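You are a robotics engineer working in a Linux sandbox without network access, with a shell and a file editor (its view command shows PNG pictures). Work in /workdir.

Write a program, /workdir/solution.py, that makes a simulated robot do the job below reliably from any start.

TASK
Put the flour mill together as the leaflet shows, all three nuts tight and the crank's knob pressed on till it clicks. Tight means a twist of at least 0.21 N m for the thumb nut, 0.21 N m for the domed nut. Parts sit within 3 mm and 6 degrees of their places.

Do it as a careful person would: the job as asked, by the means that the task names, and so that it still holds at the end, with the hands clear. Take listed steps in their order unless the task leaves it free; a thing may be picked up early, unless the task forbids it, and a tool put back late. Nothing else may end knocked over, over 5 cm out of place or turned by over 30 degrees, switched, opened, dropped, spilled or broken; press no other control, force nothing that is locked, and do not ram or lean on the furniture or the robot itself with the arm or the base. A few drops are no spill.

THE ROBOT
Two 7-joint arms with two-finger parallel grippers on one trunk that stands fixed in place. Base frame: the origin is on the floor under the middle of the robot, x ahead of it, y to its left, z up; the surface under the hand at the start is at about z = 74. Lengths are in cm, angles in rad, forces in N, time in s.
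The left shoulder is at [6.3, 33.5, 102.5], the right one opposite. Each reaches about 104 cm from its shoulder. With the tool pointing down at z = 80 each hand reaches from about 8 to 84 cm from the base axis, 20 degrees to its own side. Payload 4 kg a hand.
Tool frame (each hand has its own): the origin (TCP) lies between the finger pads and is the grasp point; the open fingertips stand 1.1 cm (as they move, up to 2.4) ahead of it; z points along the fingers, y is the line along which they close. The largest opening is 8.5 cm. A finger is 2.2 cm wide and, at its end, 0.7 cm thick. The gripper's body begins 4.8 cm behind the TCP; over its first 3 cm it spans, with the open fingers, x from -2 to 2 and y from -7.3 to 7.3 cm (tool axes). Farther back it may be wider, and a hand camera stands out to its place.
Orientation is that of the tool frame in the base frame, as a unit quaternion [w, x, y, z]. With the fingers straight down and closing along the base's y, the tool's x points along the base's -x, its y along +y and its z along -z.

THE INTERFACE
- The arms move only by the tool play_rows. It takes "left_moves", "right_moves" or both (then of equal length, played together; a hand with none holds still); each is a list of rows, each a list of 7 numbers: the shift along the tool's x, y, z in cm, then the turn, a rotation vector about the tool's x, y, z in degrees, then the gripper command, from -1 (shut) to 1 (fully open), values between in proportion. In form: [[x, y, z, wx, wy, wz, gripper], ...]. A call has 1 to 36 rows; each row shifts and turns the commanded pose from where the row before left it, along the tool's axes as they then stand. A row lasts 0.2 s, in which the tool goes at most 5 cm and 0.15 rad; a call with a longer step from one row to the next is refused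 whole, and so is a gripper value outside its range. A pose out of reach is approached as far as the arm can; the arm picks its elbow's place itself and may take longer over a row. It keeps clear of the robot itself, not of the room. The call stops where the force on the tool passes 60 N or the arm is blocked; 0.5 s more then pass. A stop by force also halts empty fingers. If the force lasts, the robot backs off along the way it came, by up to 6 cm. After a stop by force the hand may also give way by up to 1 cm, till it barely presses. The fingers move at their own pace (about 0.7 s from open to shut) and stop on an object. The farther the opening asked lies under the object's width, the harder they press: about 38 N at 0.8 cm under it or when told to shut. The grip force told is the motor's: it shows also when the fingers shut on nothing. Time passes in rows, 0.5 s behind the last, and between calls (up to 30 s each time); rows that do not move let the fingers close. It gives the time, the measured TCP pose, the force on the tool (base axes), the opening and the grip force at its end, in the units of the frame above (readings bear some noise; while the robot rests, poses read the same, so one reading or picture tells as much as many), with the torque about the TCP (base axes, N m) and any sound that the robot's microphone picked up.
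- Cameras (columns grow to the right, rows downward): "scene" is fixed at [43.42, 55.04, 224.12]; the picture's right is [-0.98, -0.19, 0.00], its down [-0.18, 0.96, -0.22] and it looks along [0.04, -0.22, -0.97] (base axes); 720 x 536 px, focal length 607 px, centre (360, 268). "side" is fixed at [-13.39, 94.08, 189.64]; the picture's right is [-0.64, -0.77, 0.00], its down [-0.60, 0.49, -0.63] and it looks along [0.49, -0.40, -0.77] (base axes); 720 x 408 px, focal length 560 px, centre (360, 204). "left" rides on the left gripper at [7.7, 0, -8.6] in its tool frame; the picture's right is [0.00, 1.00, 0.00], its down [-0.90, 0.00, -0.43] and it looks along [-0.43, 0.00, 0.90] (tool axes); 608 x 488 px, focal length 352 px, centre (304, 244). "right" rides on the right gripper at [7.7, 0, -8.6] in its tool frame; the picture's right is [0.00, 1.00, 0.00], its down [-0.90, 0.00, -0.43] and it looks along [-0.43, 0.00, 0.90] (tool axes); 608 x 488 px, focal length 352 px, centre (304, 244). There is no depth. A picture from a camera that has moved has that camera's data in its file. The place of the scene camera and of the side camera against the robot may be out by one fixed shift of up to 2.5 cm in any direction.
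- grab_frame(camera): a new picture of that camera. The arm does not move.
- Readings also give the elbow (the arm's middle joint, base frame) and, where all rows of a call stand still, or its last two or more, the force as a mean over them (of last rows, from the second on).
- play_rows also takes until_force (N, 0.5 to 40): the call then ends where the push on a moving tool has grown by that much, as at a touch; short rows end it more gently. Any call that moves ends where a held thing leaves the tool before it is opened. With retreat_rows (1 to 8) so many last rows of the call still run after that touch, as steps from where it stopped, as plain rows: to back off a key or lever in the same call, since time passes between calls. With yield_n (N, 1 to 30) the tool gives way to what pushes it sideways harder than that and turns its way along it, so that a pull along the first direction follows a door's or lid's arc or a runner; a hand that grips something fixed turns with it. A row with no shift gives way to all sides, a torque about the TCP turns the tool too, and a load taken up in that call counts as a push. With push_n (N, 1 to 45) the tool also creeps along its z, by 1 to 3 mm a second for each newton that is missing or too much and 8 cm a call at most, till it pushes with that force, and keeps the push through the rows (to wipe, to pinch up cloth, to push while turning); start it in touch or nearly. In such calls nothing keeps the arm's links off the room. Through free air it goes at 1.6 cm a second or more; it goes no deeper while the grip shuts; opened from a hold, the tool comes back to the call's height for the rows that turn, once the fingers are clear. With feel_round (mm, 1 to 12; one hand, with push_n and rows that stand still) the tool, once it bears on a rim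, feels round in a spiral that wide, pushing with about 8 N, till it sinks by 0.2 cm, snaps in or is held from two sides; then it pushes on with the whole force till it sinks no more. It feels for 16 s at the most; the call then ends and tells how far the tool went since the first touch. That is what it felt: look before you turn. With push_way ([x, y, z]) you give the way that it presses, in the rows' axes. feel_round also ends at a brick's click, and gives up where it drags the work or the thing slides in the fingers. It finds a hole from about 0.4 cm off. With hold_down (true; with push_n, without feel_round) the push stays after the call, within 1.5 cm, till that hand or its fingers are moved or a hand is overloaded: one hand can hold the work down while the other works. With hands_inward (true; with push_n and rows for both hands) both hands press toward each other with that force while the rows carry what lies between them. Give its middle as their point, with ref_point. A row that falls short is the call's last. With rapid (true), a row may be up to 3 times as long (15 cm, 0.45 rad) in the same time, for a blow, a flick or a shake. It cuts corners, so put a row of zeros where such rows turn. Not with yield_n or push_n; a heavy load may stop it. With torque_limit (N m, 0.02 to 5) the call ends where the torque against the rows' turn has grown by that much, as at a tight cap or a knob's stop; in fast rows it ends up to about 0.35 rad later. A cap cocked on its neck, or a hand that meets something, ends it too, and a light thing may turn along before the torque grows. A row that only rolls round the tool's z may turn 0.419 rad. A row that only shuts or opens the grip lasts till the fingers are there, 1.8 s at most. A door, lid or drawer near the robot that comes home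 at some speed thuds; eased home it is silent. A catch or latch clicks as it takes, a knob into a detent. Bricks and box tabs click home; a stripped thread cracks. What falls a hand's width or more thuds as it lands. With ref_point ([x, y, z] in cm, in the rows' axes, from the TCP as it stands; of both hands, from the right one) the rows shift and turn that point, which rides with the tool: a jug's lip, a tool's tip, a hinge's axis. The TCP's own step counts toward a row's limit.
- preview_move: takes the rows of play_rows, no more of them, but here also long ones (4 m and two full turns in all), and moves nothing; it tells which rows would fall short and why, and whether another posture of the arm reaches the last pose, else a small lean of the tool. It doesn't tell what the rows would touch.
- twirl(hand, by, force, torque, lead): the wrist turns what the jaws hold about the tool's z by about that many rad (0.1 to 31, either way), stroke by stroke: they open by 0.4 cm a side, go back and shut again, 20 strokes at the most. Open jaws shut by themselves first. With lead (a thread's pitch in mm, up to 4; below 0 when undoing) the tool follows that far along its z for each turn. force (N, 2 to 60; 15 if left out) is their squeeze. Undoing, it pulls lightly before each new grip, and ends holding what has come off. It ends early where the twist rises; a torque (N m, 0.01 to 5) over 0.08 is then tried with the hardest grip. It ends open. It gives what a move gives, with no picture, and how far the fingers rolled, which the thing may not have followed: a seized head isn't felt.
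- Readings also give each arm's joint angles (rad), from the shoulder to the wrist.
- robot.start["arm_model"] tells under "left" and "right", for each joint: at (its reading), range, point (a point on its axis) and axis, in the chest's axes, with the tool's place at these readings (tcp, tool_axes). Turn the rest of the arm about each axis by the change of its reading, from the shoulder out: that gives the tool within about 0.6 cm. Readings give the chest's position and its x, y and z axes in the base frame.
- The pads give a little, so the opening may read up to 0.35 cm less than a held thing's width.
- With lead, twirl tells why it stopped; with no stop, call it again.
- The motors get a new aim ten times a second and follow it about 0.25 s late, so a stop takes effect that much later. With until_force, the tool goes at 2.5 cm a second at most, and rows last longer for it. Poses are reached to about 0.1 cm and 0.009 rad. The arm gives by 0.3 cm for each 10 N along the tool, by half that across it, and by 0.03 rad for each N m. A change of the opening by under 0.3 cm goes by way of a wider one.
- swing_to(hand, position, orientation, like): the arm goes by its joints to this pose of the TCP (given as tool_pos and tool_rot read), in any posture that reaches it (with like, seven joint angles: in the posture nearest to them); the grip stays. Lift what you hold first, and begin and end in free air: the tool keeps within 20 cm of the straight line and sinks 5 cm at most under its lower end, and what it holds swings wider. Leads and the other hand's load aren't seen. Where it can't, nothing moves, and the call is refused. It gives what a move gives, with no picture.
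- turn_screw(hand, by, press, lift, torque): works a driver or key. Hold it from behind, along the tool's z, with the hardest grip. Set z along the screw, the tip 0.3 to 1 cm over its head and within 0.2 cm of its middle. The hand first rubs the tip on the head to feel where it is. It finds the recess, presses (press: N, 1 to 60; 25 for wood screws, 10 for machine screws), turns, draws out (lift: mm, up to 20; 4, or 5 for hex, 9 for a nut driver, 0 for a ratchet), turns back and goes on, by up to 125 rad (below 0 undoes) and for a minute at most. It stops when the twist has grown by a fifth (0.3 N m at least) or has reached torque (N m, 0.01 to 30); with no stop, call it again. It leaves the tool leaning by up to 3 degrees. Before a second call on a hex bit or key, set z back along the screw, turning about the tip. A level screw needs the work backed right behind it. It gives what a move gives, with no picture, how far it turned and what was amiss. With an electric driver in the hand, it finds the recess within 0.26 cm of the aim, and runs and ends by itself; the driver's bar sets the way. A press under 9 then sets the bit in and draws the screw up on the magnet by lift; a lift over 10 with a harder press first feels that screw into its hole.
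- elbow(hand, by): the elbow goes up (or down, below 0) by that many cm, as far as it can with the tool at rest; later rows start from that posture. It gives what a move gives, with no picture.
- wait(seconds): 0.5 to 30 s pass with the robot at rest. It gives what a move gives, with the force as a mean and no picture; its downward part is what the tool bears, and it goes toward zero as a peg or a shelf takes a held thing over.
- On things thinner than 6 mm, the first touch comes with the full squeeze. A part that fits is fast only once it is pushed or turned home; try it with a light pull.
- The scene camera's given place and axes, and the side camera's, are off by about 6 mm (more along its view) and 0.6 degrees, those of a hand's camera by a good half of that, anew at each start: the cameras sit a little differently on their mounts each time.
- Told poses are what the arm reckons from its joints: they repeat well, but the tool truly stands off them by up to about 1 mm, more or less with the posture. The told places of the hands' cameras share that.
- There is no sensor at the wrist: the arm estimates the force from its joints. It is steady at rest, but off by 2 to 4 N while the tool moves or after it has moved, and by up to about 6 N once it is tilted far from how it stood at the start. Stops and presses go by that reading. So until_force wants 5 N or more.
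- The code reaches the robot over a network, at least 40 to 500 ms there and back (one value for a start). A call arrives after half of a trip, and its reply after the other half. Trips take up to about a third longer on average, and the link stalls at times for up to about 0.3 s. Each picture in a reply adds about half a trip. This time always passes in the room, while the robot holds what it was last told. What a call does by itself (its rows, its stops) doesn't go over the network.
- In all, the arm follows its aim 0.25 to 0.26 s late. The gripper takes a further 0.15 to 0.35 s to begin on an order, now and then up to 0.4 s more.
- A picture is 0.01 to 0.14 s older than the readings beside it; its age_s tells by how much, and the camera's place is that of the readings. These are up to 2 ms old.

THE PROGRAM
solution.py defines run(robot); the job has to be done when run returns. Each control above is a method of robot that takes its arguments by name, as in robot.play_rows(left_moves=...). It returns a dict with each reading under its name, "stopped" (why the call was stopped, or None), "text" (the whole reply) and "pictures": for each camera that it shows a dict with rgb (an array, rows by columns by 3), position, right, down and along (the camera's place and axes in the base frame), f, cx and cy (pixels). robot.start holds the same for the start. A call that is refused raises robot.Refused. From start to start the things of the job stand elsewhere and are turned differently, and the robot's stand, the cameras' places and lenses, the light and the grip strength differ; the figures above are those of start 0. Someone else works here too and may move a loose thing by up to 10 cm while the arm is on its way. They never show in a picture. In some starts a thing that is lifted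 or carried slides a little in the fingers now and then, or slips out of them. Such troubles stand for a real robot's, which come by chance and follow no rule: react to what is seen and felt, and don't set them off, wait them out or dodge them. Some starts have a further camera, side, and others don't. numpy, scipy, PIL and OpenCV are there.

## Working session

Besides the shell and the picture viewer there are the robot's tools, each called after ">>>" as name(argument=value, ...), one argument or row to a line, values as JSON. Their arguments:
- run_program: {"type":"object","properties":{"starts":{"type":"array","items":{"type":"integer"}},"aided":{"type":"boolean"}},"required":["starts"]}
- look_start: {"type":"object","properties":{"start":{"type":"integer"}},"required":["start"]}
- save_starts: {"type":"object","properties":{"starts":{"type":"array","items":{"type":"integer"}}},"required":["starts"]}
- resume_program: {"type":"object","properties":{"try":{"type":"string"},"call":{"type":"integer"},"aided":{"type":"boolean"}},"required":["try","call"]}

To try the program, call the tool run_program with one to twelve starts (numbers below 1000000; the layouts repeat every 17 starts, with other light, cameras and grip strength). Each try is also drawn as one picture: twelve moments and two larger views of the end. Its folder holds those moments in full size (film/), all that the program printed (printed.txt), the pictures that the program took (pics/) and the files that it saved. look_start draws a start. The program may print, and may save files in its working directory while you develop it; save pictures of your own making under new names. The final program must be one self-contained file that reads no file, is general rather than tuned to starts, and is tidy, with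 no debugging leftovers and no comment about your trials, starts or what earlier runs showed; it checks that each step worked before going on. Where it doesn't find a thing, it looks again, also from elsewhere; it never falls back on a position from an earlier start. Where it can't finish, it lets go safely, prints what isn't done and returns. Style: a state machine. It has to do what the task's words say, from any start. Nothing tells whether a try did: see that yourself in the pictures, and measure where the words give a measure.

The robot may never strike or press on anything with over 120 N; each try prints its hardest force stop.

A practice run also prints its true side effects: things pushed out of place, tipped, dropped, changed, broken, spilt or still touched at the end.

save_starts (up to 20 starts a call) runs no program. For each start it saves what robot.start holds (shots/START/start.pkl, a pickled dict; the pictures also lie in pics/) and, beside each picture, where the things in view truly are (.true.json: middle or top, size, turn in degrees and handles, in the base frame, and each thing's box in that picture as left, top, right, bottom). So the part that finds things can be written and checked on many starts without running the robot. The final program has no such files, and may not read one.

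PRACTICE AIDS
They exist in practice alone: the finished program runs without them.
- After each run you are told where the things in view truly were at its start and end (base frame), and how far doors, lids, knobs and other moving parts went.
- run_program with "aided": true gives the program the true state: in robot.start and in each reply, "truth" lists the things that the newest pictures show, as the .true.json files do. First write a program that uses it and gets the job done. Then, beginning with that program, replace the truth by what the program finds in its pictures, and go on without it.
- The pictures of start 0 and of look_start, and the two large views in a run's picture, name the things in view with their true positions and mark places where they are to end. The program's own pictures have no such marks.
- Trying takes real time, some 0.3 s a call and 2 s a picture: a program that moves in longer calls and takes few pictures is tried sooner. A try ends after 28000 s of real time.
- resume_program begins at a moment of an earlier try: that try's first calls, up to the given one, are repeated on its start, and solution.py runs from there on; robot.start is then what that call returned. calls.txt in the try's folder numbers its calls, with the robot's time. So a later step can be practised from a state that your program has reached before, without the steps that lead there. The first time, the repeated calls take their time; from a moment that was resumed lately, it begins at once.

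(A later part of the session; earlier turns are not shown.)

```bash
cd /workdir && cat src/50_hand.py src/60_planner.py
```

```text
# ---------------------------------------------------------------- the hands

WIDEST = 8.5
ARM_RADIUS = 5.0
CAMERA_MOUNT = shift(7.7, 0, -8.6) @ turn('y', -25.51) @ turn('z', 90)
ROBOT_SOLIDS = [box(-15, 16, -52, 52, 0, 76), post(4, 74, 230, -9), post(5.5, 74, 96, 6, 33), post(5.5, 74, 96, 6, -33)]


def finger_joints(opening):
    """The (y, z) of a finger's linkage: inner pivot, inner hinge, outer hinge, outer bend."""
    hinge = np.array([opening / 2 + 0.78, tip_reach(opening) - 4.45])
    swing = np.arcsin(3.76 / 5.715) - np.arcsin((opening / 2 - 0.49) / 5.715) - 0.12
    bend = np.array([3.06, -8.3]) + 3.17 * np.array([np.cos(swing), np.sin(swing)])
    return np.array([1.27, -7.7]), hinge, hinge + [1.75, -0.65], bend


def hand_balls(opening):
    """Balls that fill the hand, as rows of x, y, z and radius in the tool frame; the pads come first."""
    half, tip = opening / 2, tip_reach(opening)
    pivot, hinge, outer, bend = finger_joints(opening)
    side = [(x, half + 0.35, tip - back, 0.35) for x in (-0.75, 0, 0.75) for back in (0.38, 1.1, 1.9, 2.7, 3.4)]
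    side += [(0, half + 0.75, tip - back, 0.7) for back in (1.9, 2.8, 3.7)]
    side += [(x, *spot, 0.65) for x in (-1.35, 0, 1.35) for spot in np.linspace(hinge, pivot, 5)[:4]]
    side += [(x, *spot, 0.8) for x in (-0.6, 0.6) for spot in np.linspace(outer, bend, 4)]
    side += [(x, 0.9, -5.8, 1.0) for x in (-1, 1)]
    side += [(0, 2, -8, 2), (-4.3, 0.9, -9.5, 1.5), (6.3, 3.2, -14.7, 2.1)]
    balls = [(x, sign * y, z, radius) for x, y, z, radius in side for sign in (1, -1)]
    balls += [(2.6, 0, -9.8, 1.4), (5.5, 0, -11.2, 1.1), (8.2, 0, -10.0, 1.9), (6.3, 0, -14.7, 2.1)]
    return np.array(balls + [(0, 0, z, 4.3) for z in (-12, -16, -21, -26, -31)])


def hand_solids(opening):
    """Boxes round what the hand's own camera sees of it, in the tool frame."""
    half, tip = opening / 2, tip_reach(opening)
    pivot, hinge, outer, _ = finger_joints(opening)
    solids = [box(-2, 2, -1.7, 1.7, -8, -4.75)]
    for sign in (1, -1):
        solids += [box(-1.2, 1.2, sign * (half - 0.08), sign * (half + 0.85), tip - 3.85, tip + 0.08),
                   box(-0.8, 0.8, sign * half, sign * (half + 1.5), tip - 4.5, tip - 0.6)]
        for a, b, width in ((pivot, hinge, 2.0), (outer, hinge, 1.4)):
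            lean = np.degrees(np.arctan2(sign * (a[0] - b[0]), b[1] - a[1]))
            pose = shift(0, sign * (a[0] + b[0]) / 2, (a[1] + b[1]) / 2) @ turn('x', lean)
            solids.append(Solid(pose, [width, 0.7, np.linalg.norm(b - a) / 2 + 0.65]))
    return solids


def quaternion(pose):
    return np.roll(Rotation.from_matrix(pose[:3, :3]).as_quat(), 1).tolist()


class Link:
    """The line to the robot; keeps the newest readings."""

    def __init__(self, robot):
        self.robot, self.readings = robot, robot.start

    def call(self, control, **arguments):
        try:
            reply = getattr(self.robot, control)(**arguments)
        except self.robot.Refused as refusal:
            raise Setback(f'{control} was refused: {refusal}') from refusal
        if 'time_s' in reply:
            self.readings = reply
        return reply


class Hand:
    """One arm with its gripper and camera.

    Its poses are reckoned from the camera's told place, so that they agree with what the camera measures.
    """

    def __init__(self, link, name):
        self.link, self.name = link, name
        self.chain = Chain(link.robot.start['arm_model'][name], np.array(link.readings['chest position']))
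        self.correction = np.eye(4)
        self.offset = np.zeros(3)
        self.lens = View(link.robot.start['pictures'][name])
        self.opening = WIDEST
        self.load = np.zeros((0, 4))
        self.lag = np.eye(4)

    def read(self, what):
        return np.array(self.link.readings[f'{self.name}_{what}'], float)

    @property
    def pose(self):
        pose = shift(*(self.read('tool_pos') + self.offset))
        pose[:3, :3] = Rotation.from_quat(np.roll(self.read('tool_rot'), -1)).as_matrix()
        return pose

    @property
    def aimed(self):
        """The pose that the arm was last told to take; a touch or the joints' steps keep the tool off it."""
        return self.pose @ self.lag

    @aimed.setter
    def aimed(self, pose):
        miss = distance(pose, self.pose)
        self.lag = inverse(self.pose) @ blend(pose, self.pose, 0.2 if miss < 0.15 else float(miss > 1.5))

    @property
    def width(self):
        return float(self.read('gripper_width'))

    def look(self):
        view = View(self.link.call('grab_frame', camera=self.name)['pictures'][self.name], self.correction)
        view.tool = view.told @ inverse(CAMERA_MOUNT)
        view.blockers = [solid.at(view.tool) for solid in hand_solids(self.width)]
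        self.offset = self.offset + view.tool[:3, 3] - self.pose[:3, 3]
        return view

    def prospect(self, tool):
        """Stands for the view from a tool pose, to tell what would show in it."""
        view = copy.copy(self.lens)
        view.pose = tool @ CAMERA_MOUNT @ self.correction
        view.blockers = [solid.at(tool) for solid in hand_solids(self.width)]
        return view

    def solids(self):
        """The arm and hand as obstacles for the other arm."""
        _, points, tool = (value[0] for value in self.chain.links(self.read('joint angles')[None]))
        solids = [box(-5.5, 10, -4.6, 4.6, -17, -8).at(tool), box(-2, 2, -7.3, 7.3, -9, -2.5).at(tool)]
        solids += [solid.at(tool) for solid in hand_solids(self.width)]
        for a, b in ((1, 3), (3, 5), (5, 6)):
            along = points[b] - points[a]
            pose = placed(twist(unit(np.cross(UP, along)) * np.radians(angle(UP, along))), points[a])
            solids.append(post(ARM_RADIUS, -4, np.linalg.norm(along) + 4).at(pose))
        return solids

    def follow(self, poses, **options):
        """Plays one row for each pose; tells whether it was stopped."""
        for first in range(0, len(poses), 36):
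            chunk = [self.aimed, *poses[first:first + 36]]
            rows = [[*(inverse(a) @ b)[:3, 3].round(4).tolist(), *np.degrees(rotation_between(a, b)).round(4).tolist(),
                     2 * self.opening / WIDEST - 1] for a, b in zip(chunk, chunk[1:])]
            stopped = self.link.call('play_rows', **{f'{self.name}_moves': rows}, **options)['stopped']
            if stopped:
                passed = [blend(a, b, share) for a, b in zip(chunk, chunk[1:]) for share in np.linspace(0, 1, 9)]
                self.aimed = min(passed, key=lambda pose: distance(pose, self.pose))
                return True
            self.aimed = chunk[-1]
        return False

    def slide(self, target, step=2.0, **options):
        """Moves in a straight line, in touch with something or not; tells whether it was stopped."""
        start = self.aimed
        turning = np.linalg.norm(rotation_between(start, target))
        count = 1 + int(max(distance(start, target) / step, turning / min(0.12, 0.2 * step)))
        shares = np.arange(1, count + 1) / count
        if step > 1:
            shares = np.r_[shares[:-1], 1 - 0.3 / count, 1]
        return self.follow([blend(start, target, share) for share in shares], **options)

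    def move(self, target, step=2.0):
        """Moves in a straight line through free air."""
        for _ in range(3):
            if self.slide(target, step) or distance(self.pose, target) > 1.5:
                raise Setback(f'the {self.name} hand was held up')
            if distance(self.pose, target) < 0.2:
                break
            self.aimed = self.pose

    def push(self, way, force, rows=3):
        """Presses along a direction of the base frame for so many rows."""
        self.follow([self.aimed] * rows, push_n=force, push_way=(way @ self.pose[:3, :3]).tolist())
        self.aimed = self.pose

    def grip(self, opening):
        self.opening = float(np.clip(opening, 0, WIDEST))
        self.follow([self.aimed])

    def twirl(self, turns, torque, pitch):
        """Screws what stands between the fingers on by so many turns, or until it is tight; ends open."""
        reply = self.link.call('twirl', hand=self.name, by=2 * np.pi * turns, torque=torque, lead=10 * pitch)
        self.opening, self.aimed = self.width, self.pose
        return reply

    def gaps(self, postures, solids):
        """For each posture, the room round the arm, the hand and its load."""
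        arm, tool = self.chain.balls(postures)
        balls = np.vstack([hand_balls(max(self.width, self.opening)), self.load])
        centres = moved(tool, balls[:, :3])
        upper_arm = np.concatenate([arm[:, :4], np.tile(self.chain.shoulder, (len(arm), 1, 1))], 1)
        own = np.linalg.norm(centres[:, :, None] - upper_arm[:, None], axis=3).min(2) - balls[:, 3] - ARM_RADIUS
        return np.min([clearance(solids, arm, ARM_RADIUS), own.min(1) - 1,
                       clearance(solids + ROBOT_SOLIDS, centres, balls[:, 3])], 0)

    def reach(self, paths, solids, margin=0.25):
        """For paths of tool poses, [path, step], the cost of the best posture and that posture."""
        count, steps = paths.shape[:2]
        postures = self.chain.postures(paths.reshape(-1, 4, 4)).reshape(count, steps, -1, 7)
        cost = self.chain.strain(postures, 0.08 + margin / 4).max(1)
        cost[np.abs(np.diff(postures, axis=1)).max((1, 3), initial=0) > 1.3] = np.inf
        cost += 0.25 * np.abs(postures[:, 0] - self.read('joint angles')).max(-1)
        costs, best = np.full(count, np.inf), np.zeros((count, 7))
        for choice in np.argsort(cost, 1).T[:12]:
            todo = np.flatnonzero(np.isinf(costs) & np.isfinite(cost[np.arange(count), choice]))
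            if len(todo):
                arm = self.chain.balls(postures[todo, :, choice[todo]].reshape(-1, 7))[0][:, :11]
                todo = todo[clearance(solids, arm.reshape(len(todo), -1, 3), ARM_RADIUS) > 2 + 4 * margin]
                costs[todo], best[todo] = cost[todo, choice[todo]], postures[todo, 0, choice[todo]]
        return costs, best

    def route(self, goal, solids):
        """Postures to swing through, without touching anything, to a goal posture."""
        start = self.read('joint angles')
        tight = np.minimum(self.gaps(np.array([start, goal]), solids) - 0.1, 0.3)

        def is_clear(a, b, widening):
            postures = np.linspace(a, b, 3 + int(np.abs(b - a).max() / 0.03))
            away = np.linalg.norm(postures[:, None] - [start, goal], axis=2)
            return np.all(self.gaps(postures, solids) > np.minimum((tight + widening * away).min(1), 2.5))

        def raised(posture, height):
            pose = self.chain.links(posture[None])[2][0]
            choices = self.chain.postures(shift(z=height - pose[2, 3]) @ pose[None])[0]
            costs = np.linalg.norm(choices - posture, axis=1) + 0.05 * self.chain.strain(choices)
            return choices[costs.argmin()] if height > pose[2, 3] + 1 and np.isfinite(costs.min()) else posture

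        routes, climb, descent, random = [[]], [start], [goal], np.random.default_rng(0)
        for height in (90, 97, 104, 112):
            climb, descent = climb + [raised(climb[-1], height)], [raised(descent[0], height)] + descent
            routes += [[descent[0]], [climb[-1]], [climb[-1], descent[0]], climb + descent]
        for level in (0, 2, 3, 4) * 10:
            middle = (climb[level] + descent[-1 - level]) / 2 + random.normal(0, 0.35, 7)
            middle = np.clip(middle, self.chain.low + 0.2, self.chain.high - 0.2)
            routes.append([*climb[:level + 1], middle, *descent[-1 - level:]])
        for widening, route in itertools.product((5, 1), routes):
            stops = [start, *route, goal]
            swings = [(a, b) for a, b in zip(stops, stops[1:]) if np.abs(b - a).max() > 0.002]
            if all(is_clear(a, b, widening) for a, b in swings):
                return [stop for a, b in swings for stop in self.legs(a, b)]
        raise Setback(f'the {self.name} arm has no clear way')

    def legs(self, start, goal):
        """Splits a swing until the tool keeps near the straight line in each leg."""
        way = self.chain.links(np.linspace(start, goal, 9))[2][:, :3, 3]
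        if np.linalg.norm(way - np.linspace(way[0], way[-1], 9), axis=1).max() < 4.5:
            return [goal]
        return self.legs(start, (start + goal) / 2) + self.legs((start + goal) / 2, goal)

    def swing(self, posture, pose):
        """Goes by the joints to a pose or, if that is refused, by rows; tells whether the arm took the posture."""
        try:
            stopped = self.link.call('swing_to', hand=self.name, position=(pose[:3, 3] - self.offset).tolist(),
                                     orientation=quaternion(pose), like=posture.tolist())['stopped']
            self.aimed = pose
        except Setback:
            poses = [self.aimed]
            for each in self.chain.links(np.linspace(self.read('joint angles'), posture, 300))[2]:
                if distance(poses[-1], each) > 2 or np.linalg.norm(rotation_between(poses[-1], each)) > 0.08:
                    poses.append(each)
            stopped = self.follow([*poses[1:], pose, pose])
        if stopped or distance(self.pose, pose) > 1:
            raise Setback(f'the {self.name} arm was held up')
        return np.abs(self.read('joint angles') - posture).max() < 0.3

    def travel(self, target, solids, posture=None, opening=None):
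        """Swings the arm to a tool pose, round the solids, and sets the fingers to an opening."""
        if opening is not None and opening < self.opening:
            self.grip(opening)
        if posture is None:
            (cost,), (posture,) = self.reach(target[None, None], solids)
            if np.isinf(cost):
                raise Setback(f'the {self.name} arm does not reach')
        for _ in range(4):
            stops = self.route(self.chain.polished(posture, target), solids)
            if all(self.swing(stop, self.chain.links(stop[None])[2][0]) for stop in stops[:-1]):
                break
        else:
            raise Setback(f'the {self.name} arm does not take the way it should')
        if stops:
            self.swing(stops[-1], target)
        if opening is not None and opening > self.opening:
            self.grip(opening)


# ---------------------------------------------------------------- choosing grasps

# A grasp that works at one place: the fingers' opening, and the posture in which to hover before it.
Option = namedtuple('Option', 'cost grasp opening posture')
# A pick with one hand, and where to set the part down; None means its seat.
Move = namedtuple('Move', 'cost hand option target')
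HOVER = 6.0
STRAIGHT_UP = line(0 * UP, HOVER * UP)


def options(hand, grasps, pose, lane, solids, slacks=(2.2, 0.8), margin=0.25):
    """The grasps of a part at a pose from which the hand can draw back through the offsets of `lane`."""
    tools = pose @ np.array([grasp.tool for grasp in grasps])
    widths = np.array([grasp.width for grasp in grasps])
    costs = np.array([grasp.cost for grasp in grasps]) + 6 * np.abs(tools[:, 2, 1])
    openings = np.zeros(len(grasps))
    sensible = (tools[:, 2, 2] < 0.1) & (np.abs(tools[:, 2, 1]) < 0.3)
    for width, (rank, slack) in itertools.product(set(widths), enumerate(slacks)):
        rows = np.flatnonzero(sensible & (widths == width) & (openings == 0))
        balls = np.vstack([hand_balls(min(width + slack, WIDEST)), hand_balls(width)])
        pads = balls[:, 3] < 0.4
        room = np.full(len(grasps), 1.5)
        for offset in lane:
            centres = moved(tools[rows], balls[:, :3]) + offset
            room[rows] = np.minimum(room[rows], clearance(solids, centres[:, ~pads], balls[~pads, 3], 1.5))
            rows = rows[np.minimum(room[rows], clearance(solids, centres[:, pads], balls[pads, 3], 0.5) + 0.17) > margin]
        openings[rows] = min(width + slack, WIDEST)
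        costs[rows] += 1.5 * rank + 1.2 * (1.5 - room[rows]) ** 2
    rows = np.flatnonzero(openings)
    if not len(rows):
        return []
    strains, postures = hand.reach(np.stack([shift(*lane[-1]) @ tools[rows], tools[rows]], 1), solids, margin)
    return sorted((Option(costs[row] + strain, grasps[row], openings[row], posture)
                   for row, strain, posture in zip(rows, strains, postures) if np.isfinite(strain)),
                  key=lambda option: option.cost)


def free_spots(tray, kind, solids, away_from=None):
    """Roomy spots of the tray, those near the mill's front first; away from a place, they keep off that front too."""
    spots = np.array([(x, y, BOARD + 1.3) for x in (-15, -12, -8, -4, 0) for y in range(-38, 39, 2)])
    standing = [solid for solid in solids if solid.pose[2, 3] > BOARD]
    room = clearance(standing, moved(tray, spots)[:, None], enough=3.5 + kind.shape.size / 2)
    merit = room - 0.1 * np.abs(spots[:, 1])
    if away_from is not None:
        merit[(np.abs(spots[:, 1]) < 11 + kind.shape.size / 2)
              | (np.linalg.norm(moved(tray, spots) - away_from, axis=1) < 6)] = -np.inf
    for _ in range(4):
        best = spots[merit.argmax()]
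        merit[np.linalg.norm(spots - best, axis=1) < 7] = -np.inf
        yield best


class Planner:
    """Finds the next move that brings a part nearer to its seat: straight there, or to a free spot of the tray."""

    def __init__(self, hands, tray, part, seat, lane, solids):
        self.hands, self.tray, self.kind, self.solids = hands, tray, part.kind, solids
        self.upright, self.centre = part.pose[2, 2] > 0.999, part.centre
        spots = np.vstack([thinned(self.kind.shape.points, 150), self.kind.shape.core[:50]])
        clear = {}
        for grasp in self.kind.grasps:
            if grasp.family not in clear:
                balls = hand_balls(grasp.width)
                balls = balls[balls[:, 2] < -2]
                gaps = np.linalg.norm(moved(grasp.tool, balls[:, :3])[:, None] - spots, axis=2) - balls[:, 3:]
                clear[grasp.family] = gaps.min() > 0.1
        self.grasps = [grasp for grasp in self.kind.grasps if clear[grasp.family]]
        self.start = self.place(part.pose)
        straight = [grasp for grasp in self.grasps if self.kind not in NUTS or grasp.tool[2, 2] < -0.99]
        self.seat = self.place(seat, straight, lane, (0.8,))

    def place(self, pose, grasps=None, lane=STRAIGHT_UP, slacks=(2.2, 0.8)):
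        """The best option at a pose for each hand and each distinct way to hold the part."""
        return {(hand, option.grasp.family, option.grasp.spin % (self.kind.period or 1)): option for hand in self.hands
                for option in options(hand, grasps or self.grasps, pose, lane, self.solids, slacks)[::-1]}

    @staticmethod
    def link(first, second, target=None, onward=0.0):
        moves = [Move(first[key].cost + second[key].cost + onward, key[0], first[key], target)
                 for key in first if key in second]
        return min(moves, key=lambda move: move.cost, default=Move(np.inf, None, None, None))

    def stages(self, spot, attitudes):
        """The part resting at a spot of the tray in each of the attitudes, with its options there."""
        shape, found = self.kind.shape, []
        for attitude in attitudes:
            pose = attitude @ shift(*-shape.centre)
            pose = self.tray @ shift(*spot[:2], BOARD - moved(pose, shape.points)[:, 2].min()) @ pose
            if clearance(self.solids, moved(pose, shape.points) + 0.7 * UP) > 0.6:
                found.append((pose, self.place(pose)))
        return found

    def next_move(self, aside=False):
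        best = self.link(self.start, self.seat if self.upright and not aside else {})
        period = self.kind.period
        spins = [turn('z', yaw) for yaw in range(0, period or 1, 30 if period == 90 else 45)]
        for spot in free_spots(self.tray, self.kind, self.solids, self.centre if aside else None):
            if best.cost < (11 if best.target is None else 21) or not self.start:
                break
            upright = [(pose, place, 5 if aside else self.link(place, self.seat).cost + 5)
                       for pose, place in self.stages(spot, spins)]
            moves = [best] + [self.link(self.start, place, pose, onward) for pose, place, onward in upright]
            if all(np.isinf(move.cost) for move in moves):
                lying = [turn('z', yaw) @ side for yaw in range(0, 360, 45) for side in self.kind.lying[:1]]
                for pose, place in self.stages(spot, lying):
                    rest = min((self.link(place, then).cost + onward for _, then, onward in upright), default=np.inf)
                    moves.append(self.link(self.start, place, pose, rest / 2 + 5))
            best = min(moves, key=lambda move: move.cost)
        return best
```

```bash
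cd /workdir && sed -n 1,300p src/70_job.py
```

```text
# ---------------------------------------------------------------- the job

class State(Enum):
    SURVEY = auto()
    CHOOSE = auto()
    SEARCH = auto()
    APPROACH = auto()
    PICK = auto()
    SET_DOWN = auto()
    STEADY = auto()
    CARRY = auto()
    INSERT = auto()
    TIGHTEN = auto()
    PRESS = auto()
    SHUT = auto()
    RELEASE = auto()
    CHECK = auto()
    RECOVER = auto()
    FINISH = auto()
    END = auto()


# Where the hands look from: the spot looked at, the camera's height over it, the tool's heading and its leans.
OVERVIEW = (-2, 0, 82), 36, 30, (25,)
LOOKOUTS = {
    'left': [((-2, 0, 82), 29, yaw, (lean,)) for yaw, lean in ((110, -5), (-40, 50), (-90, -5))]
    + [((x, y, 75), height, None, (15, 25))
       for x, y, height in ((12, 6, 35), (-14, 12, 35), (-2, 28, 30), (-12, 30, 30), (-2, 47, 30), (-12, 47, 30))],
    'right': [((-6, -22, 76), 30, -50, (0, 10)), ((-2, -8, 78), 32, 20, (50,)), ((-2, 0, 82), 29, 60, (25,)),
              ((-3, -20, 76), 33, 130, (0, 10))]
    + [((x, y, 75), 35, None, (15, 25, 35))
       for x, y in ((14, -12), (-14, -4), (-12, -24), (14, -28), (8, -44), (-12, -44))]}
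PARKED = {'left': shift(35, 61, 112) @ aim(0, 0), 'right': shift(35, -38, 112) @ aim(0, 0)}
UNSEEN = [box(-24, 28, -60, 60, TABLE, 84), box(-3, 5, -34, 10, TABLE, 97)]
TOUCH = 7.0
PATIENCE = 3
PECKS = sorted((0.075 * np.array([i + j / 2, 0.87 * j]) for i in range(-4, 5) for j in range(-4, 5)), key=np.linalg.norm)[:37]
PITCH, TORQUE = 0.15, 0.33
TWIRL_ROOM = [post(3.5, 98, 104), post(7.3, 103.5, 109), post(10.5, 108.5, 135)]


class Job:
    """The state machine. Each state is the method of its name, which returns the next state."""

    def __init__(self, robot):
        self.link = Link(robot)
        self.left, self.right = self.hands = [Hand(self.link, name) for name in ('left', 'right')]
        self.parts = leaflet()
        self.tray = self.mill = self.part = self.move = self.hand = self.helper = None
        self.held = self.goal = self.lead_in = None
        self.surveyed = False

    def run(self):
        state = State.SURVEY
        while state is not State.END:
            try:
                state = getattr(self, state.name.lower())()
            except Setback as setback:
                print(f'{state.name.lower()} {self.part.kind.name if self.part else ""}: {setback}')
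                state = State.END if state is State.FINISH or self.part and self.part.setbacks > PATIENCE + 3 else State.RECOVER

    # ---- what is where

    def the(self, kind):
        return next(part for part in self.parts if part.kind is kind)

    def solids(self, without=None):
        fixed = ROOM + PEGS + [block.solids[0] for block in (TRAY, STAND, *RESTS)] + ([] if self.surveyed else UNSEEN)
        return ([solid.at(self.tray) for solid in fixed] + [solid.at(self.mill) for solid in BODY.solids]
                + [solid for part in self.parts if part is not without for solid in part.solids])

    def obstacles(self, hand, without=None):
        return self.solids(without) + self.other(hand).solids()

    def screens(self, without=()):
        """What may hide a part from a camera."""
        solids = [box(-6.3, 6.3, -9.7, 9.7, BOARD, DECK - 0.1).at(self.mill), LEAFLET.at(self.tray)]
        if self.held is not None:
            solids += [solid.at(self.hand.pose @ self.held) for solid in self.part.kind.shape.solids]
        return solids + [solid for part in self.parts if part not in without for solid in part.solids]

    def other(self, hand):
        return self.left if hand is self.right else self.right

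    @property
    def loose(self):
        return [part for part in self.parts if not part.fitted]

    @property
    def lane(self):
        return self.part.lane @ self.mill[:3, :3].T

    @property
    def way(self):
        return self.mill[:3, :3] @ self.part.way

    @property
    def seat(self):
        """Where the current part belongs, given how the spindle and the crank stand."""
        seat = self.mill @ self.part.seat
        if self.part.kind is KNOB:
            return placed(seat, [*moved(self.the(CRANK).pose, [CRANK_ARM, 0, 0])[:2], seat[2, 3]])
        if self.part.kind in KEYED:
            return seat @ turn('z', wrapped(heading(self.the(SPINDLE).pose) - heading(self.mill), 90))
        return seat

    @property
    def height(self):
        """How far the held part is from its seat."""
        return float(((self.hand.pose @ self.held)[:3, 3] - self.seat[:3, 3]) @ self.way)

    # ---- moving and looking

    def park(self, hand):
        if distance(hand.pose, PARKED[hand.name]) > 2:
            hand.travel(PARKED[hand.name], self.obstacles(hand))

    def use(self, hand):
        self.dismiss_helper()
        self.park(self.other(hand))
        self.hand = hand

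    def dismiss_helper(self):
        helper, self.helper = self.helper, None
        if helper:
            helper.grip(3)
            helper.move(shift(z=3) @ helper.pose)

    def views_of(self, hand, lookouts):
        """Takes a picture from each of the lookouts that the hand can reach."""
        self.use(hand)
        views = []
        for spot, height, yaw, leans in lookouts:
            yaws = range(-180, 180, 30) if yaw is None else range(yaw - 20, yaw + 21, 10)
            cameras = [self.tray @ aim(each, lean) @ CAMERA_MOUNT for each in yaws for lean in leans]
            tools = np.array([placed(camera, moved(self.tray, spot) + camera[:3, 2] * height / camera[2, 2])
                              for camera in cameras]) @ inverse(CAMERA_MOUNT)
            solids, balls = self.obstacles(hand), hand_balls(WIDEST)
            costs, postures = hand.reach(tools[:, None], solids)
            costs[clearance(solids, moved(tools, balls[:, :3]), balls[:, 3]) < 1.5] = np.inf
            if np.isfinite(costs.min()):
                hand.travel(tools[costs.argmin()], solids, postures[costs.argmin()], WIDEST)
                views.append(hand.look())
        return views

    def calibrate(self, views):
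        """Fits the mill's pose and the way each camera sits on its mount to the views of the mill."""
        def unpack(values):
            return (shift(*values[12:14]) @ self.mill @ turn('z', values[14]),
                    [nudged(np.eye(4), np.eye(4), each) for each in (values[:6], values[6:12])])

        def poses_of(values):
            mill, mounts = unpack(values)
            return [view.pose @ inverse(view.told @ mount) @ mill for mount, own in zip(mounts, views) for view in own]

        values, support = adjust([(view, MILL, ()) for own in views for view in own], poses_of,
                                 [0.3, 0.3, 0.5, 0.3, 0.3, 0.3] * 2 + [1, 1, 1], (12, 8, 5, 3, 2, 2))
        if support < 0.5:
            raise Setback('the pictures of the base do not agree')
        self.mill, mounts = unpack(values)
        self.tray = self.mill
        for hand, mount, own in zip(self.hands, mounts, views):
            hand.correction = mount
            for view in own:
                view.pose = view.told @ mount

    def identify(self, views, parts):
        """Finds loose parts in the views."""
        spindle = self.the(SPINDLE)
        if spindle in parts:
            stand = self.tray @ shift(*(STAND.low + STAND.high)[:2] / 2, BOARD)
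            pose, support = max((fit(views, SPINDLE.shape, stand @ turn('z', yaw), (0.05, 0.05, 0.01, 0.5, 0.5, 5),
                                     self.screens(parts), (4, 3, 2), stand) for yaw in (0, 22, 45, 68)),
                                key=lambda each: each[1])
            if support > 0.3:
                spindle.pose, parts = pose, [part for part in parts if part is not spindle]
        taken = [solid for part in self.parts if part not in parts for solid in part.solids]
        Finder(views, self.tray, self.screens(self.parts)).find(parts, taken)
        for part in parts:
            if part.pose is not None:
                part.pose = settled(part.kind, part.pose)

    def measure(self, view, part, pose):
        """Refines the pose of a resting part in a close view; returns None if it is not there."""
        screens = self.screens([part])
        spreads = (0.2, 0.2, 0.01, 0.05, 0.05, 5) if pose[2, 2] > 0.999 else (0.2, 0.2, 0.05, 2, 2, 4)
        pose, support = refit(view, part.kind.shape, pose, spreads, (1.2, 1.2, 0, 0, 0, 12 * bool(part.kind.period)), screens)
        return settled(part.kind, pose) if likeness([view], part.kind, pose, support, screens) > 0.28 else None

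    def track(self, view):
        """Follows the base, which can slide on the tray, with all that is fitted to it."""
        pose, support = refit(view, BODY, self.mill, (0.1, 0.1, 1e-4, 1e-4, 1e-4, 0.3), (1.5, 1.5, 0, 0, 0, 6),
                              self.screens()[1:], self.mill)
        if support > 0.35:
            for part in self.parts:
                if part.fitted:
                    part.pose = pose @ inverse(self.mill) @ part.pose
            self.mill = pose

    def sight_crank(self, view):
        """Measures how far the fitted crank has swung round."""
        crank = self.the(CRANK)
        pose, support = refit(view, CRANK.shape, crank.pose, (0.04, 0.04, 0.01, 0.3, 0.3, 2), (0, 0, 0, 0, 0, 20),
                              self.screens([crank]), crank.pose)
        if support > 0.25:
            crank.pose = pose

    def holds(self):
        width = self.move.option.grasp.width
        return max(0.12, width - 0.55) < self.hand.width < width + 0.4

    def inspect_load(self, view):
        """Measures how the part sits in the fingers."""
        if not self.holds():
            raise Setback('it is not between the fingers')
        kind, pose = self.part.kind, view.tool @ self.held
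        across = unit(np.cross(view.tool[:3, 1], pose[:3, 2] + 0.001 * view.tool[:3, 2]))
        pivot = shift(*moved(view.tool, [0, 0, tip_reach(self.hand.width) - 1]))
        pivot[:3, :3] = np.c_[across, view.tool[:3, 1], np.cross(across, view.tool[:3, 1])]
        spreads = 0.1, 0.05, 0.005, 0.02, 0.05, 2 if kind.period in (90, 360) else 0.2
        points, expected, _ = view.trace(kind.shape, pose)
        before = pose
        pose, support = fit([view], kind.shape, before, spreads, (), (5, 3, 2), pivot)
        slid, slid_support = refit(view, kind.shape, before, spreads, (0.9, 0, 0.9, 0, 16, 0), (), pivot)
        if np.linalg.norm((view.project(moved(slid, points)) - expected).mean(0)) > 3.5:
            pose, support = slid, slid_support
        if support < 0.2:
            raise Setback('it does not sit in the fingers as it should')
        self.held = inverse(view.tool) @ pose
        spots = np.vstack([thinned(kind.shape.points, 50), kind.shape.core[:30]])
        self.hand.load = np.c_[moved(self.held, spots), np.full(len(spots), 0.2)]

    def planner(self, more=()):
        return Planner(self.hands, self.tray, self.part, self.seat, self.lane, [*self.solids(self.part), *more])

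    def nearest(self, points):
        """The loose part, other than the current one, that is nearest to the points, and its gap."""
        gaps = [(part, clearance(part.solids, points)) for part in self.loose if part is not self.part]
        return min(gaps, key=lambda each: each[1], default=(None, np.inf))

    def ways_to(self, pose, lane, margin=0.25):
        """The options for holding the part, as it sits in the fingers, at a pose."""
        grasps = [self.move.option.grasp._replace(tool=turn('z', spin) @ inverse(self.held))
                  for spin in range(0, 360, self.part.kind.period or 5)]
        return options(self.hand, grasps, pose, lane, self.solids(), (0.8,), margin)

    def bring(self, pose, lane):
        """The best way to hold the part at a pose: the tool's pose there, and the posture for hovering."""
        for option in self.ways_to(pose, lane) or self.ways_to(pose, lane, -0.15):
            return pose @ option.grasp.tool, option.posture
        raise Setback('the hand has no room to put it there')

    def resting_place(self):
        """A free spot of the tray where the hand can set its part down upright."""
        kind = self.part.kind
        for spot in free_spots(self.tray, kind, self.solids()):
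            for yaw in range(0, kind.period or 1, 30):
                pose = self.tray @ shift(*spot[:2], BOARD) @ turn('z', yaw)
                if clearance(self.solids(), moved(pose, kind.shape.points) + 0.7 * UP) > 0.6 and self.ways_to(pose, STRAIGHT_UP):
                    return pose
        raise Setback('there is no room to set it down')

    def let_go(self, retreat):
        self.part.pose = self.hand.pose @ self.held
        self.hand.grip(self.hand.width + 0.9)
        self.held, self.hand.load = None, np.zeros((0, 4))
        self.hand.move(shift(*retreat) @ self.hand.pose)

    def tool_at(self, height):
        """The tool's pose that holds the part at a height over its seat, on the line through the mouth as it was seen."""
        share = np.clip(height / max(self.part.stroke - 3.2, 0.1), 0, 1) if self.part.on_spindle else 1.0
        if self.part.kind in (CRANK, DOMED_NUT):
            share = 1.0
        return shift(*self.way * height + share * self.lead_in) @ self.goal @ inverse(self.held)

    def advance(self, length):
        """Moves the part on by a length, or until it touches; tells whether it got on at all."""
        before = self.height
        stopped = self.hand.slide(self.tool_at(before - length), 0.2, until_force=TOUCH)
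        if not self.holds():
            raise Setback('it slipped out')
        return self.height < before - min(0.15, length / 2) or not stopped and length > 0.6

    def peck(self):
        """Lifts a part that has caught and sets it down on the spots nearby, until it goes on."""
        caught, goal = self.height, self.goal
        turns = (0, 4, -4, 8, -8) if self.part.kind in KEYED else (0,)
        trials = sorted(itertools.product(PECKS, turns), key=lambda each: np.linalg.norm(each[0]) + abs(each[1]) / 70)
        for offset, degrees in trials[:30]:
            self.goal = shift(*offset) @ goal @ turn('z', degrees)
            self.hand.follow([shift(*0.3 * self.way) @ self.hand.aimed] * 2 + [self.tool_at(caught + 0.25)] * 2)
            self.advance(0.85)
            if self.height < caught - 0.25:
                return
        raise Setback('it does not go on')

    # ---- the states
```

```bash
cd /workdir && sed -n 300,570p src/70_job.py
```

```text
    def survey(self):
        """Finds the mill, calibrates the hand cameras on it and finds all parts."""
        self.tray = self.mill = rough_mill(View(self.link.robot.start['pictures']['scene']))
        if self.mill is None:
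            raise Setback('the tray does not show')
        first = self.views_of(self.left, [OVERVIEW])
        for view in first:
            self.tray = self.mill = sweep(view, MILL, self.mill, (6, 6, 0, 0, 0, 4), (0.25, 1), pivot=self.mill)
        views = [first + self.views_of(self.left, LOOKOUTS['left']), self.views_of(self.right, LOOKOUTS['right'])]
        self.calibrate(views)
        self.identify(views[0] + views[1], self.parts)
        self.surveyed = True
        return State.CHOOSE

    def choose(self):
        """Takes the next step of the leaflet, unless another part has to be moved first."""
        if not self.loose or any(part.setbacks > PATIENCE for part in self.loose):
            return State.FINISH
        if not self.the(SPINDLE).fitted:
            finished = [solid.at(self.mill @ part.seat) for part in self.parts[2:] for solid in part.kind.shape.solids]
            for self.part in self.loose[1:]:
                if (self.part.pose is not None and clearance(finished, self.part.centre[None], enough=15) < 15
                        and not self.planner(finished).start and self.planner().start):
                    return State.APPROACH
        self.part = self.loose[0]
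        return State.SEARCH if self.part.pose is None else State.APPROACH

    def search(self):
        """Looks for the part round where it was last seen, and then all over the table."""
        part = self.part
        self.surveyed, part.pose = False, None
        if part.last_seen is not None and part.setbacks % 3:
            x, y, _ = moved(inverse(self.tray), part.last_seen)
            lookouts = [((x + dx, y + dy, BOARD), 30, None, (5, 15, 25, 35)) for dx in (-5, 5) for dy in (-5, 5)]
            self.identify(self.views_of(self.hand, lookouts), [part])
        if part.pose is None:
            hands = self.hand, self.other(self.hand)
            self.identify([view for hand in hands for view in self.views_of(hand, LOOKOUTS[hand.name])], self.loose)
        self.surveyed = True
        if self.part.pose is None:
            raise Setback('it is nowhere to be seen')
        return State.APPROACH

    def approach(self):
        """Chooses a grasp, hovers over the part and looks at it closely."""
        planner = self.planner()
        self.move = planner.next_move(aside=self.part is not self.loose[0])
        if self.part is self.loose[0]:
            outline = thinned(self.part.kind.shape.points, 150)
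            neighbour, gap = self.nearest(moved(self.part.pose, outline) if planner.seat and self.move.hand is None
                                          else (moved(self.seat, outline) + self.lane[:, None]).reshape(-1, 3))
            if gap < (0.4 if self.move.hand else 6):
                self.part = neighbour
                self.move = self.planner().next_move(aside=True)
        if self.move.hand is None:
            raise Setback('no grasp suits it')
        part = self.part
        self.use(self.move.hand)
        option = self.move.option
        planned = part.pose @ option.grasp.tool
        self.hand.travel(shift(z=HOVER) @ planned, self.obstacles(self.hand), option.posture, option.opening)
        part.last_seen = part.centre
        pose = self.measure(self.hand.look(), part, part.pose)
        if pose is None:
            raise Setback('it is no longer where it was')
        part.pose = pose
        return State.PICK if distance(planned, pose @ option.grasp.tool) < 0.6 else State.APPROACH

    def pick(self):
        hand, part, grasp = self.hand, self.part, self.move.option.grasp
        tool = part.pose @ grasp.tool
        hand.move(shift(z=HOVER - 1) @ tool)
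        if hand.slide(tool, 0.5, until_force=8) and distance(hand.pose, tool) > 0.25:
            raise Setback('the fingers met something')
        hand.move(tool)
        hand.grip(0)
        self.held = inverse(hand.pose) @ part.pose
        self.held[1, 3] = inverse(grasp.tool)[1, 3]
        if not self.holds():
            raise Setback('the fingers missed it')
        part.pose = None
        hand.move(shift(z=HOVER) @ hand.pose, step=1.2)
        self.inspect_load(hand.look())
        if self.move.target is not None:
            return State.SET_DOWN
        return State.STEADY if part.kind is DOMED_NUT else State.CARRY

    def set_down(self):
        """Rests the part on a free spot of the tray, to take it anew."""
        hand = self.hand
        tool, posture = self.bring(self.move.target, STRAIGHT_UP)
        target = tool @ self.held
        hand.travel(shift(z=HOVER) @ tool, self.obstacles(hand), posture)
        self.inspect_load(hand.look())
        tool = target @ inverse(self.held)
        if not hand.slide(shift(z=0.6) @ tool, 0.5, until_force=8):
            hand.slide(shift(z=-0.1) @ tool, 0.12, until_force=TOUCH)
        self.let_go(HOVER * UP)
        self.part.pose = target
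        self.part.moves += 1
        if self.part.moves > 6:
            raise Setback('it does not come to rest as it should')
        return State.CHOOSE

    def steady(self):
        """Holds the crank by its pin with the other hand, so that the spindle cannot turn with the domed nut."""
        helper, crank = self.other(self.hand), self.the(CRANK)
        pin = shift(CRANK_ARM, 0, 1.2)
        solids = self.solids(crank) + [solid.at(self.mill) for solid in TWIRL_ROOM]
        found = options(helper, CRANK_PIN.grasps, crank.pose @ pin, line(0 * UP, 3 * UP), solids, (2.2,))
        if not found:
            raise Setback('the other hand does not reach the crank')
        self.park(self.hand)
        tool = pin @ found[0].grasp.tool
        helper.travel(shift(z=3) @ crank.pose @ tool, self.obstacles(helper), found[0].posture, found[0].opening)
        self.sight_crank(helper.look())
        self.helper = helper
        helper.move(crank.pose @ tool, step=0.5)
        helper.grip(0)
        if helper.width < 0.3:
            raise Setback('the other hand missed the crank')
        return State.CARRY

    def carry(self):
        """Brings the part before its seat, and measures both in one picture."""
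        hand, part = self.hand, self.part
        tool, posture = self.bring(self.seat, self.lane)
        spin = inverse(self.seat) @ tool @ self.held
        hover = shift(*self.lane[-1]) @ tool
        mouth = self.seat[:3, 3] + self.way * part.stroke + np.mgrid[-0.6:0.7:0.6, -0.6:0.7:0.6, -2.4:0.1:0.8].reshape(3, -1).T
        solids, choices = self.obstacles(hand), []
        for reach, yaw in [(0, 0), *itertools.product((2.5, 4.5, 6.5), range(0, 360, 45))]:
            aside = shift(*moved(turn('z', yaw), [reach, 0, 0])) @ hover
            bent = hand.chain.polished(posture, aside)
            shown = hand.prospect(aside).shows(mouth, [solid.at(aside @ self.held) for solid in part.kind.shape.solids], 20)
            if reach == 0 or np.isfinite(hand.chain.strain(bent)) and hand.gaps(np.linspace(bent, posture, 5), solids).min() > 1:
                choices.append((shown.mean() - 0.02 * reach, aside, bent))
        _, aside, bent = max(choices, key=lambda each: each[0])
        hand.travel(aside, solids, bent)
        view = hand.look()
        self.inspect_load(view)
        self.track(view)
        self.lead_in = self.sight(view)
        self.goal = self.seat @ spin
        return State.INSERT

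    def sight(self, view):
        """How far the mouth of the seat is seen to lie off its nominal place."""
        part = self.part
        mouth = self.seat[:3, 3] + self.way * part.stroke
        if part.kind is DRAWER:
            return 0.15 * UP
        if part.on_spindle:
            spindle = self.the(SPINDLE)
            foot = placed(self.mill, spindle.pose[:3, 3])
            screens = self.screens([spindle])
            guess = sweep(view, SPINDLE.shape, spindle.pose, (0, 0, 0, 3, 3, 0), (1, 0.25), screens, foot)
            pose, support = fit([view], SPINDLE.shape, guess, (0.01, 0.01, 0.005, 0.5, 0.5, 2), screens, (4, 3, 2), foot)
            if support > 0.25:
                spindle.pose = pose
            seen = moved(spindle.pose, SPINDLE.shape.high * UP)
        else:
            if part.kind is KNOB:
                shape, pose = CRANK.shape, self.the(CRANK).pose
            elif part.kind is SPINDLE:
                shape, pose = BEARING.shape, self.the(BEARING).pose
            else:
                shape, pose = (HOLE if part.kind is BEARING else ROD_TIP), shift(*mouth)
            screens = [solid.at(view.tool @ self.held) for solid in part.kind.shape.solids]
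            fitted, support = fit([view], shape, pose, (0.1, 0.1, 0.005, 0.01, 0.01, 0.5), screens, (4, 3, 2))
            seen = moved(fitted @ inverse(pose), mouth) if support > 0.3 else mouth
        return (seen - mouth) * [1, 1, 0]

    def insert(self):
        hand, part = self.hand, self.part
        hand.move(shift(*self.lane[-1] - self.way * part.stroke) @ self.tool_at(part.stroke))
        hand.move(self.tool_at(part.stroke + 1))
        hand.slide(self.tool_at(part.stroke + 0.5))
        if part.kind in NUTS or part.kind is KNOB:
            while self.height > 0 and self.advance(0.7):
                pass
            return State.TIGHTEN if part.kind in NUTS else State.PRESS
        while self.height > 0.25:
            if not any(self.advance(min(1.2, self.height + 0.1)) for _ in range(2)):
                self.peck()
        if part.kind is DRAWER:
            return State.SHUT
        self.advance(0.7)
        return State.RELEASE

    def shut(self):
        """Lets go of a drawer that stands ajar, and pushes it home by its knob."""
        hand, part = self.hand, self.part
        tool = self.tool_at(0)
        tool[2, 3] = PLINTH + 1.2 + tip_reach(0)
        self.let_go(self.way * 5.5)
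        hand.grip(0)
        hand.move(shift(*self.way * 5.2) @ tool)
        hand.slide(shift(*self.way * 0.8) @ tool, 0.3)
        hand.slide(shift(*self.way * -0.3) @ tool, 0.1, until_force=TOUCH)
        part.pose = shift(*self.way * -DRAWER_AJAR) @ self.seat
        hand.move(shift(*self.way * 6 + HOVER * UP) @ hand.pose)
        return State.CHECK

    def tighten(self):
        hand = self.hand
        for _ in range(4):
            if hand.twirl(4.9, TORQUE, PITCH)['stopped']:
                break
        return State.RELEASE

    def press(self):
        for force in (12, 22, 35):
            self.hand.push(-UP, force, 10)
            if 'click' in self.link.readings['text']:
                break
        self.hand.slide(shift(z=0.1) @ self.hand.pose)
        return State.RELEASE

    def release(self):
        part = self.part
        self.let_go(self.way * (3 if part.kind is DRAWER else max(part.stroke + 2, HOVER)))
        return State.CHECK

    def check(self):
        part = self.part
        view, screens = self.hand.look(), self.screens([part, self.the(SPINDLE)])
        self.track(view)
        pose = settled(part.kind, part.pose)
        pose[2, 3] = self.seat[2, 3]
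        pose, support = fit([view], part.kind.shape, pose, (0.15, 0.15, 0.01, 0.1, 0.1, 3), screens)
        part.pose, part.fitted = pose, True
        return State.CHOOSE

    def recover(self):
        """Draws back from a failed step. A part that is still held is set down, and a lost one is sought."""
        part, hand = self.part, self.hand
        if part is None:
            return State.FINISH
        part.setbacks += 1
        if self.held is not None:
            over_seat = np.linalg.norm(np.cross((hand.pose @ self.held)[:3, 3] - self.seat[:3, 3], self.way)) < 1.5
            if over_seat and self.height < part.stroke + 1:
                hand.aimed = hand.pose
                hand.slide(shift(*self.way * (part.stroke + 2 - self.height)) @ hand.pose, 0.4, until_force=15)
            if self.holds() and part.setbacks <= PATIENCE + 2:
                self.dismiss_helper()
                self.move = self.move._replace(target=self.resting_place())
                return State.SET_DOWN
        if part.setbacks > PATIENCE:
            return State.FINISH
        self.held, hand.load = None, np.zeros((0, 4))
        hand.grip(hand.width + 1)
        if hand.pose[2, 3] < 84:
            hand.slide(shift(z=HOVER) @ hand.pose)
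        return State.SEARCH

    def finish(self):
        for hand in self.hands:
            self.park(hand)
        return State.END


def run(robot):
    Job(robot).run()
```

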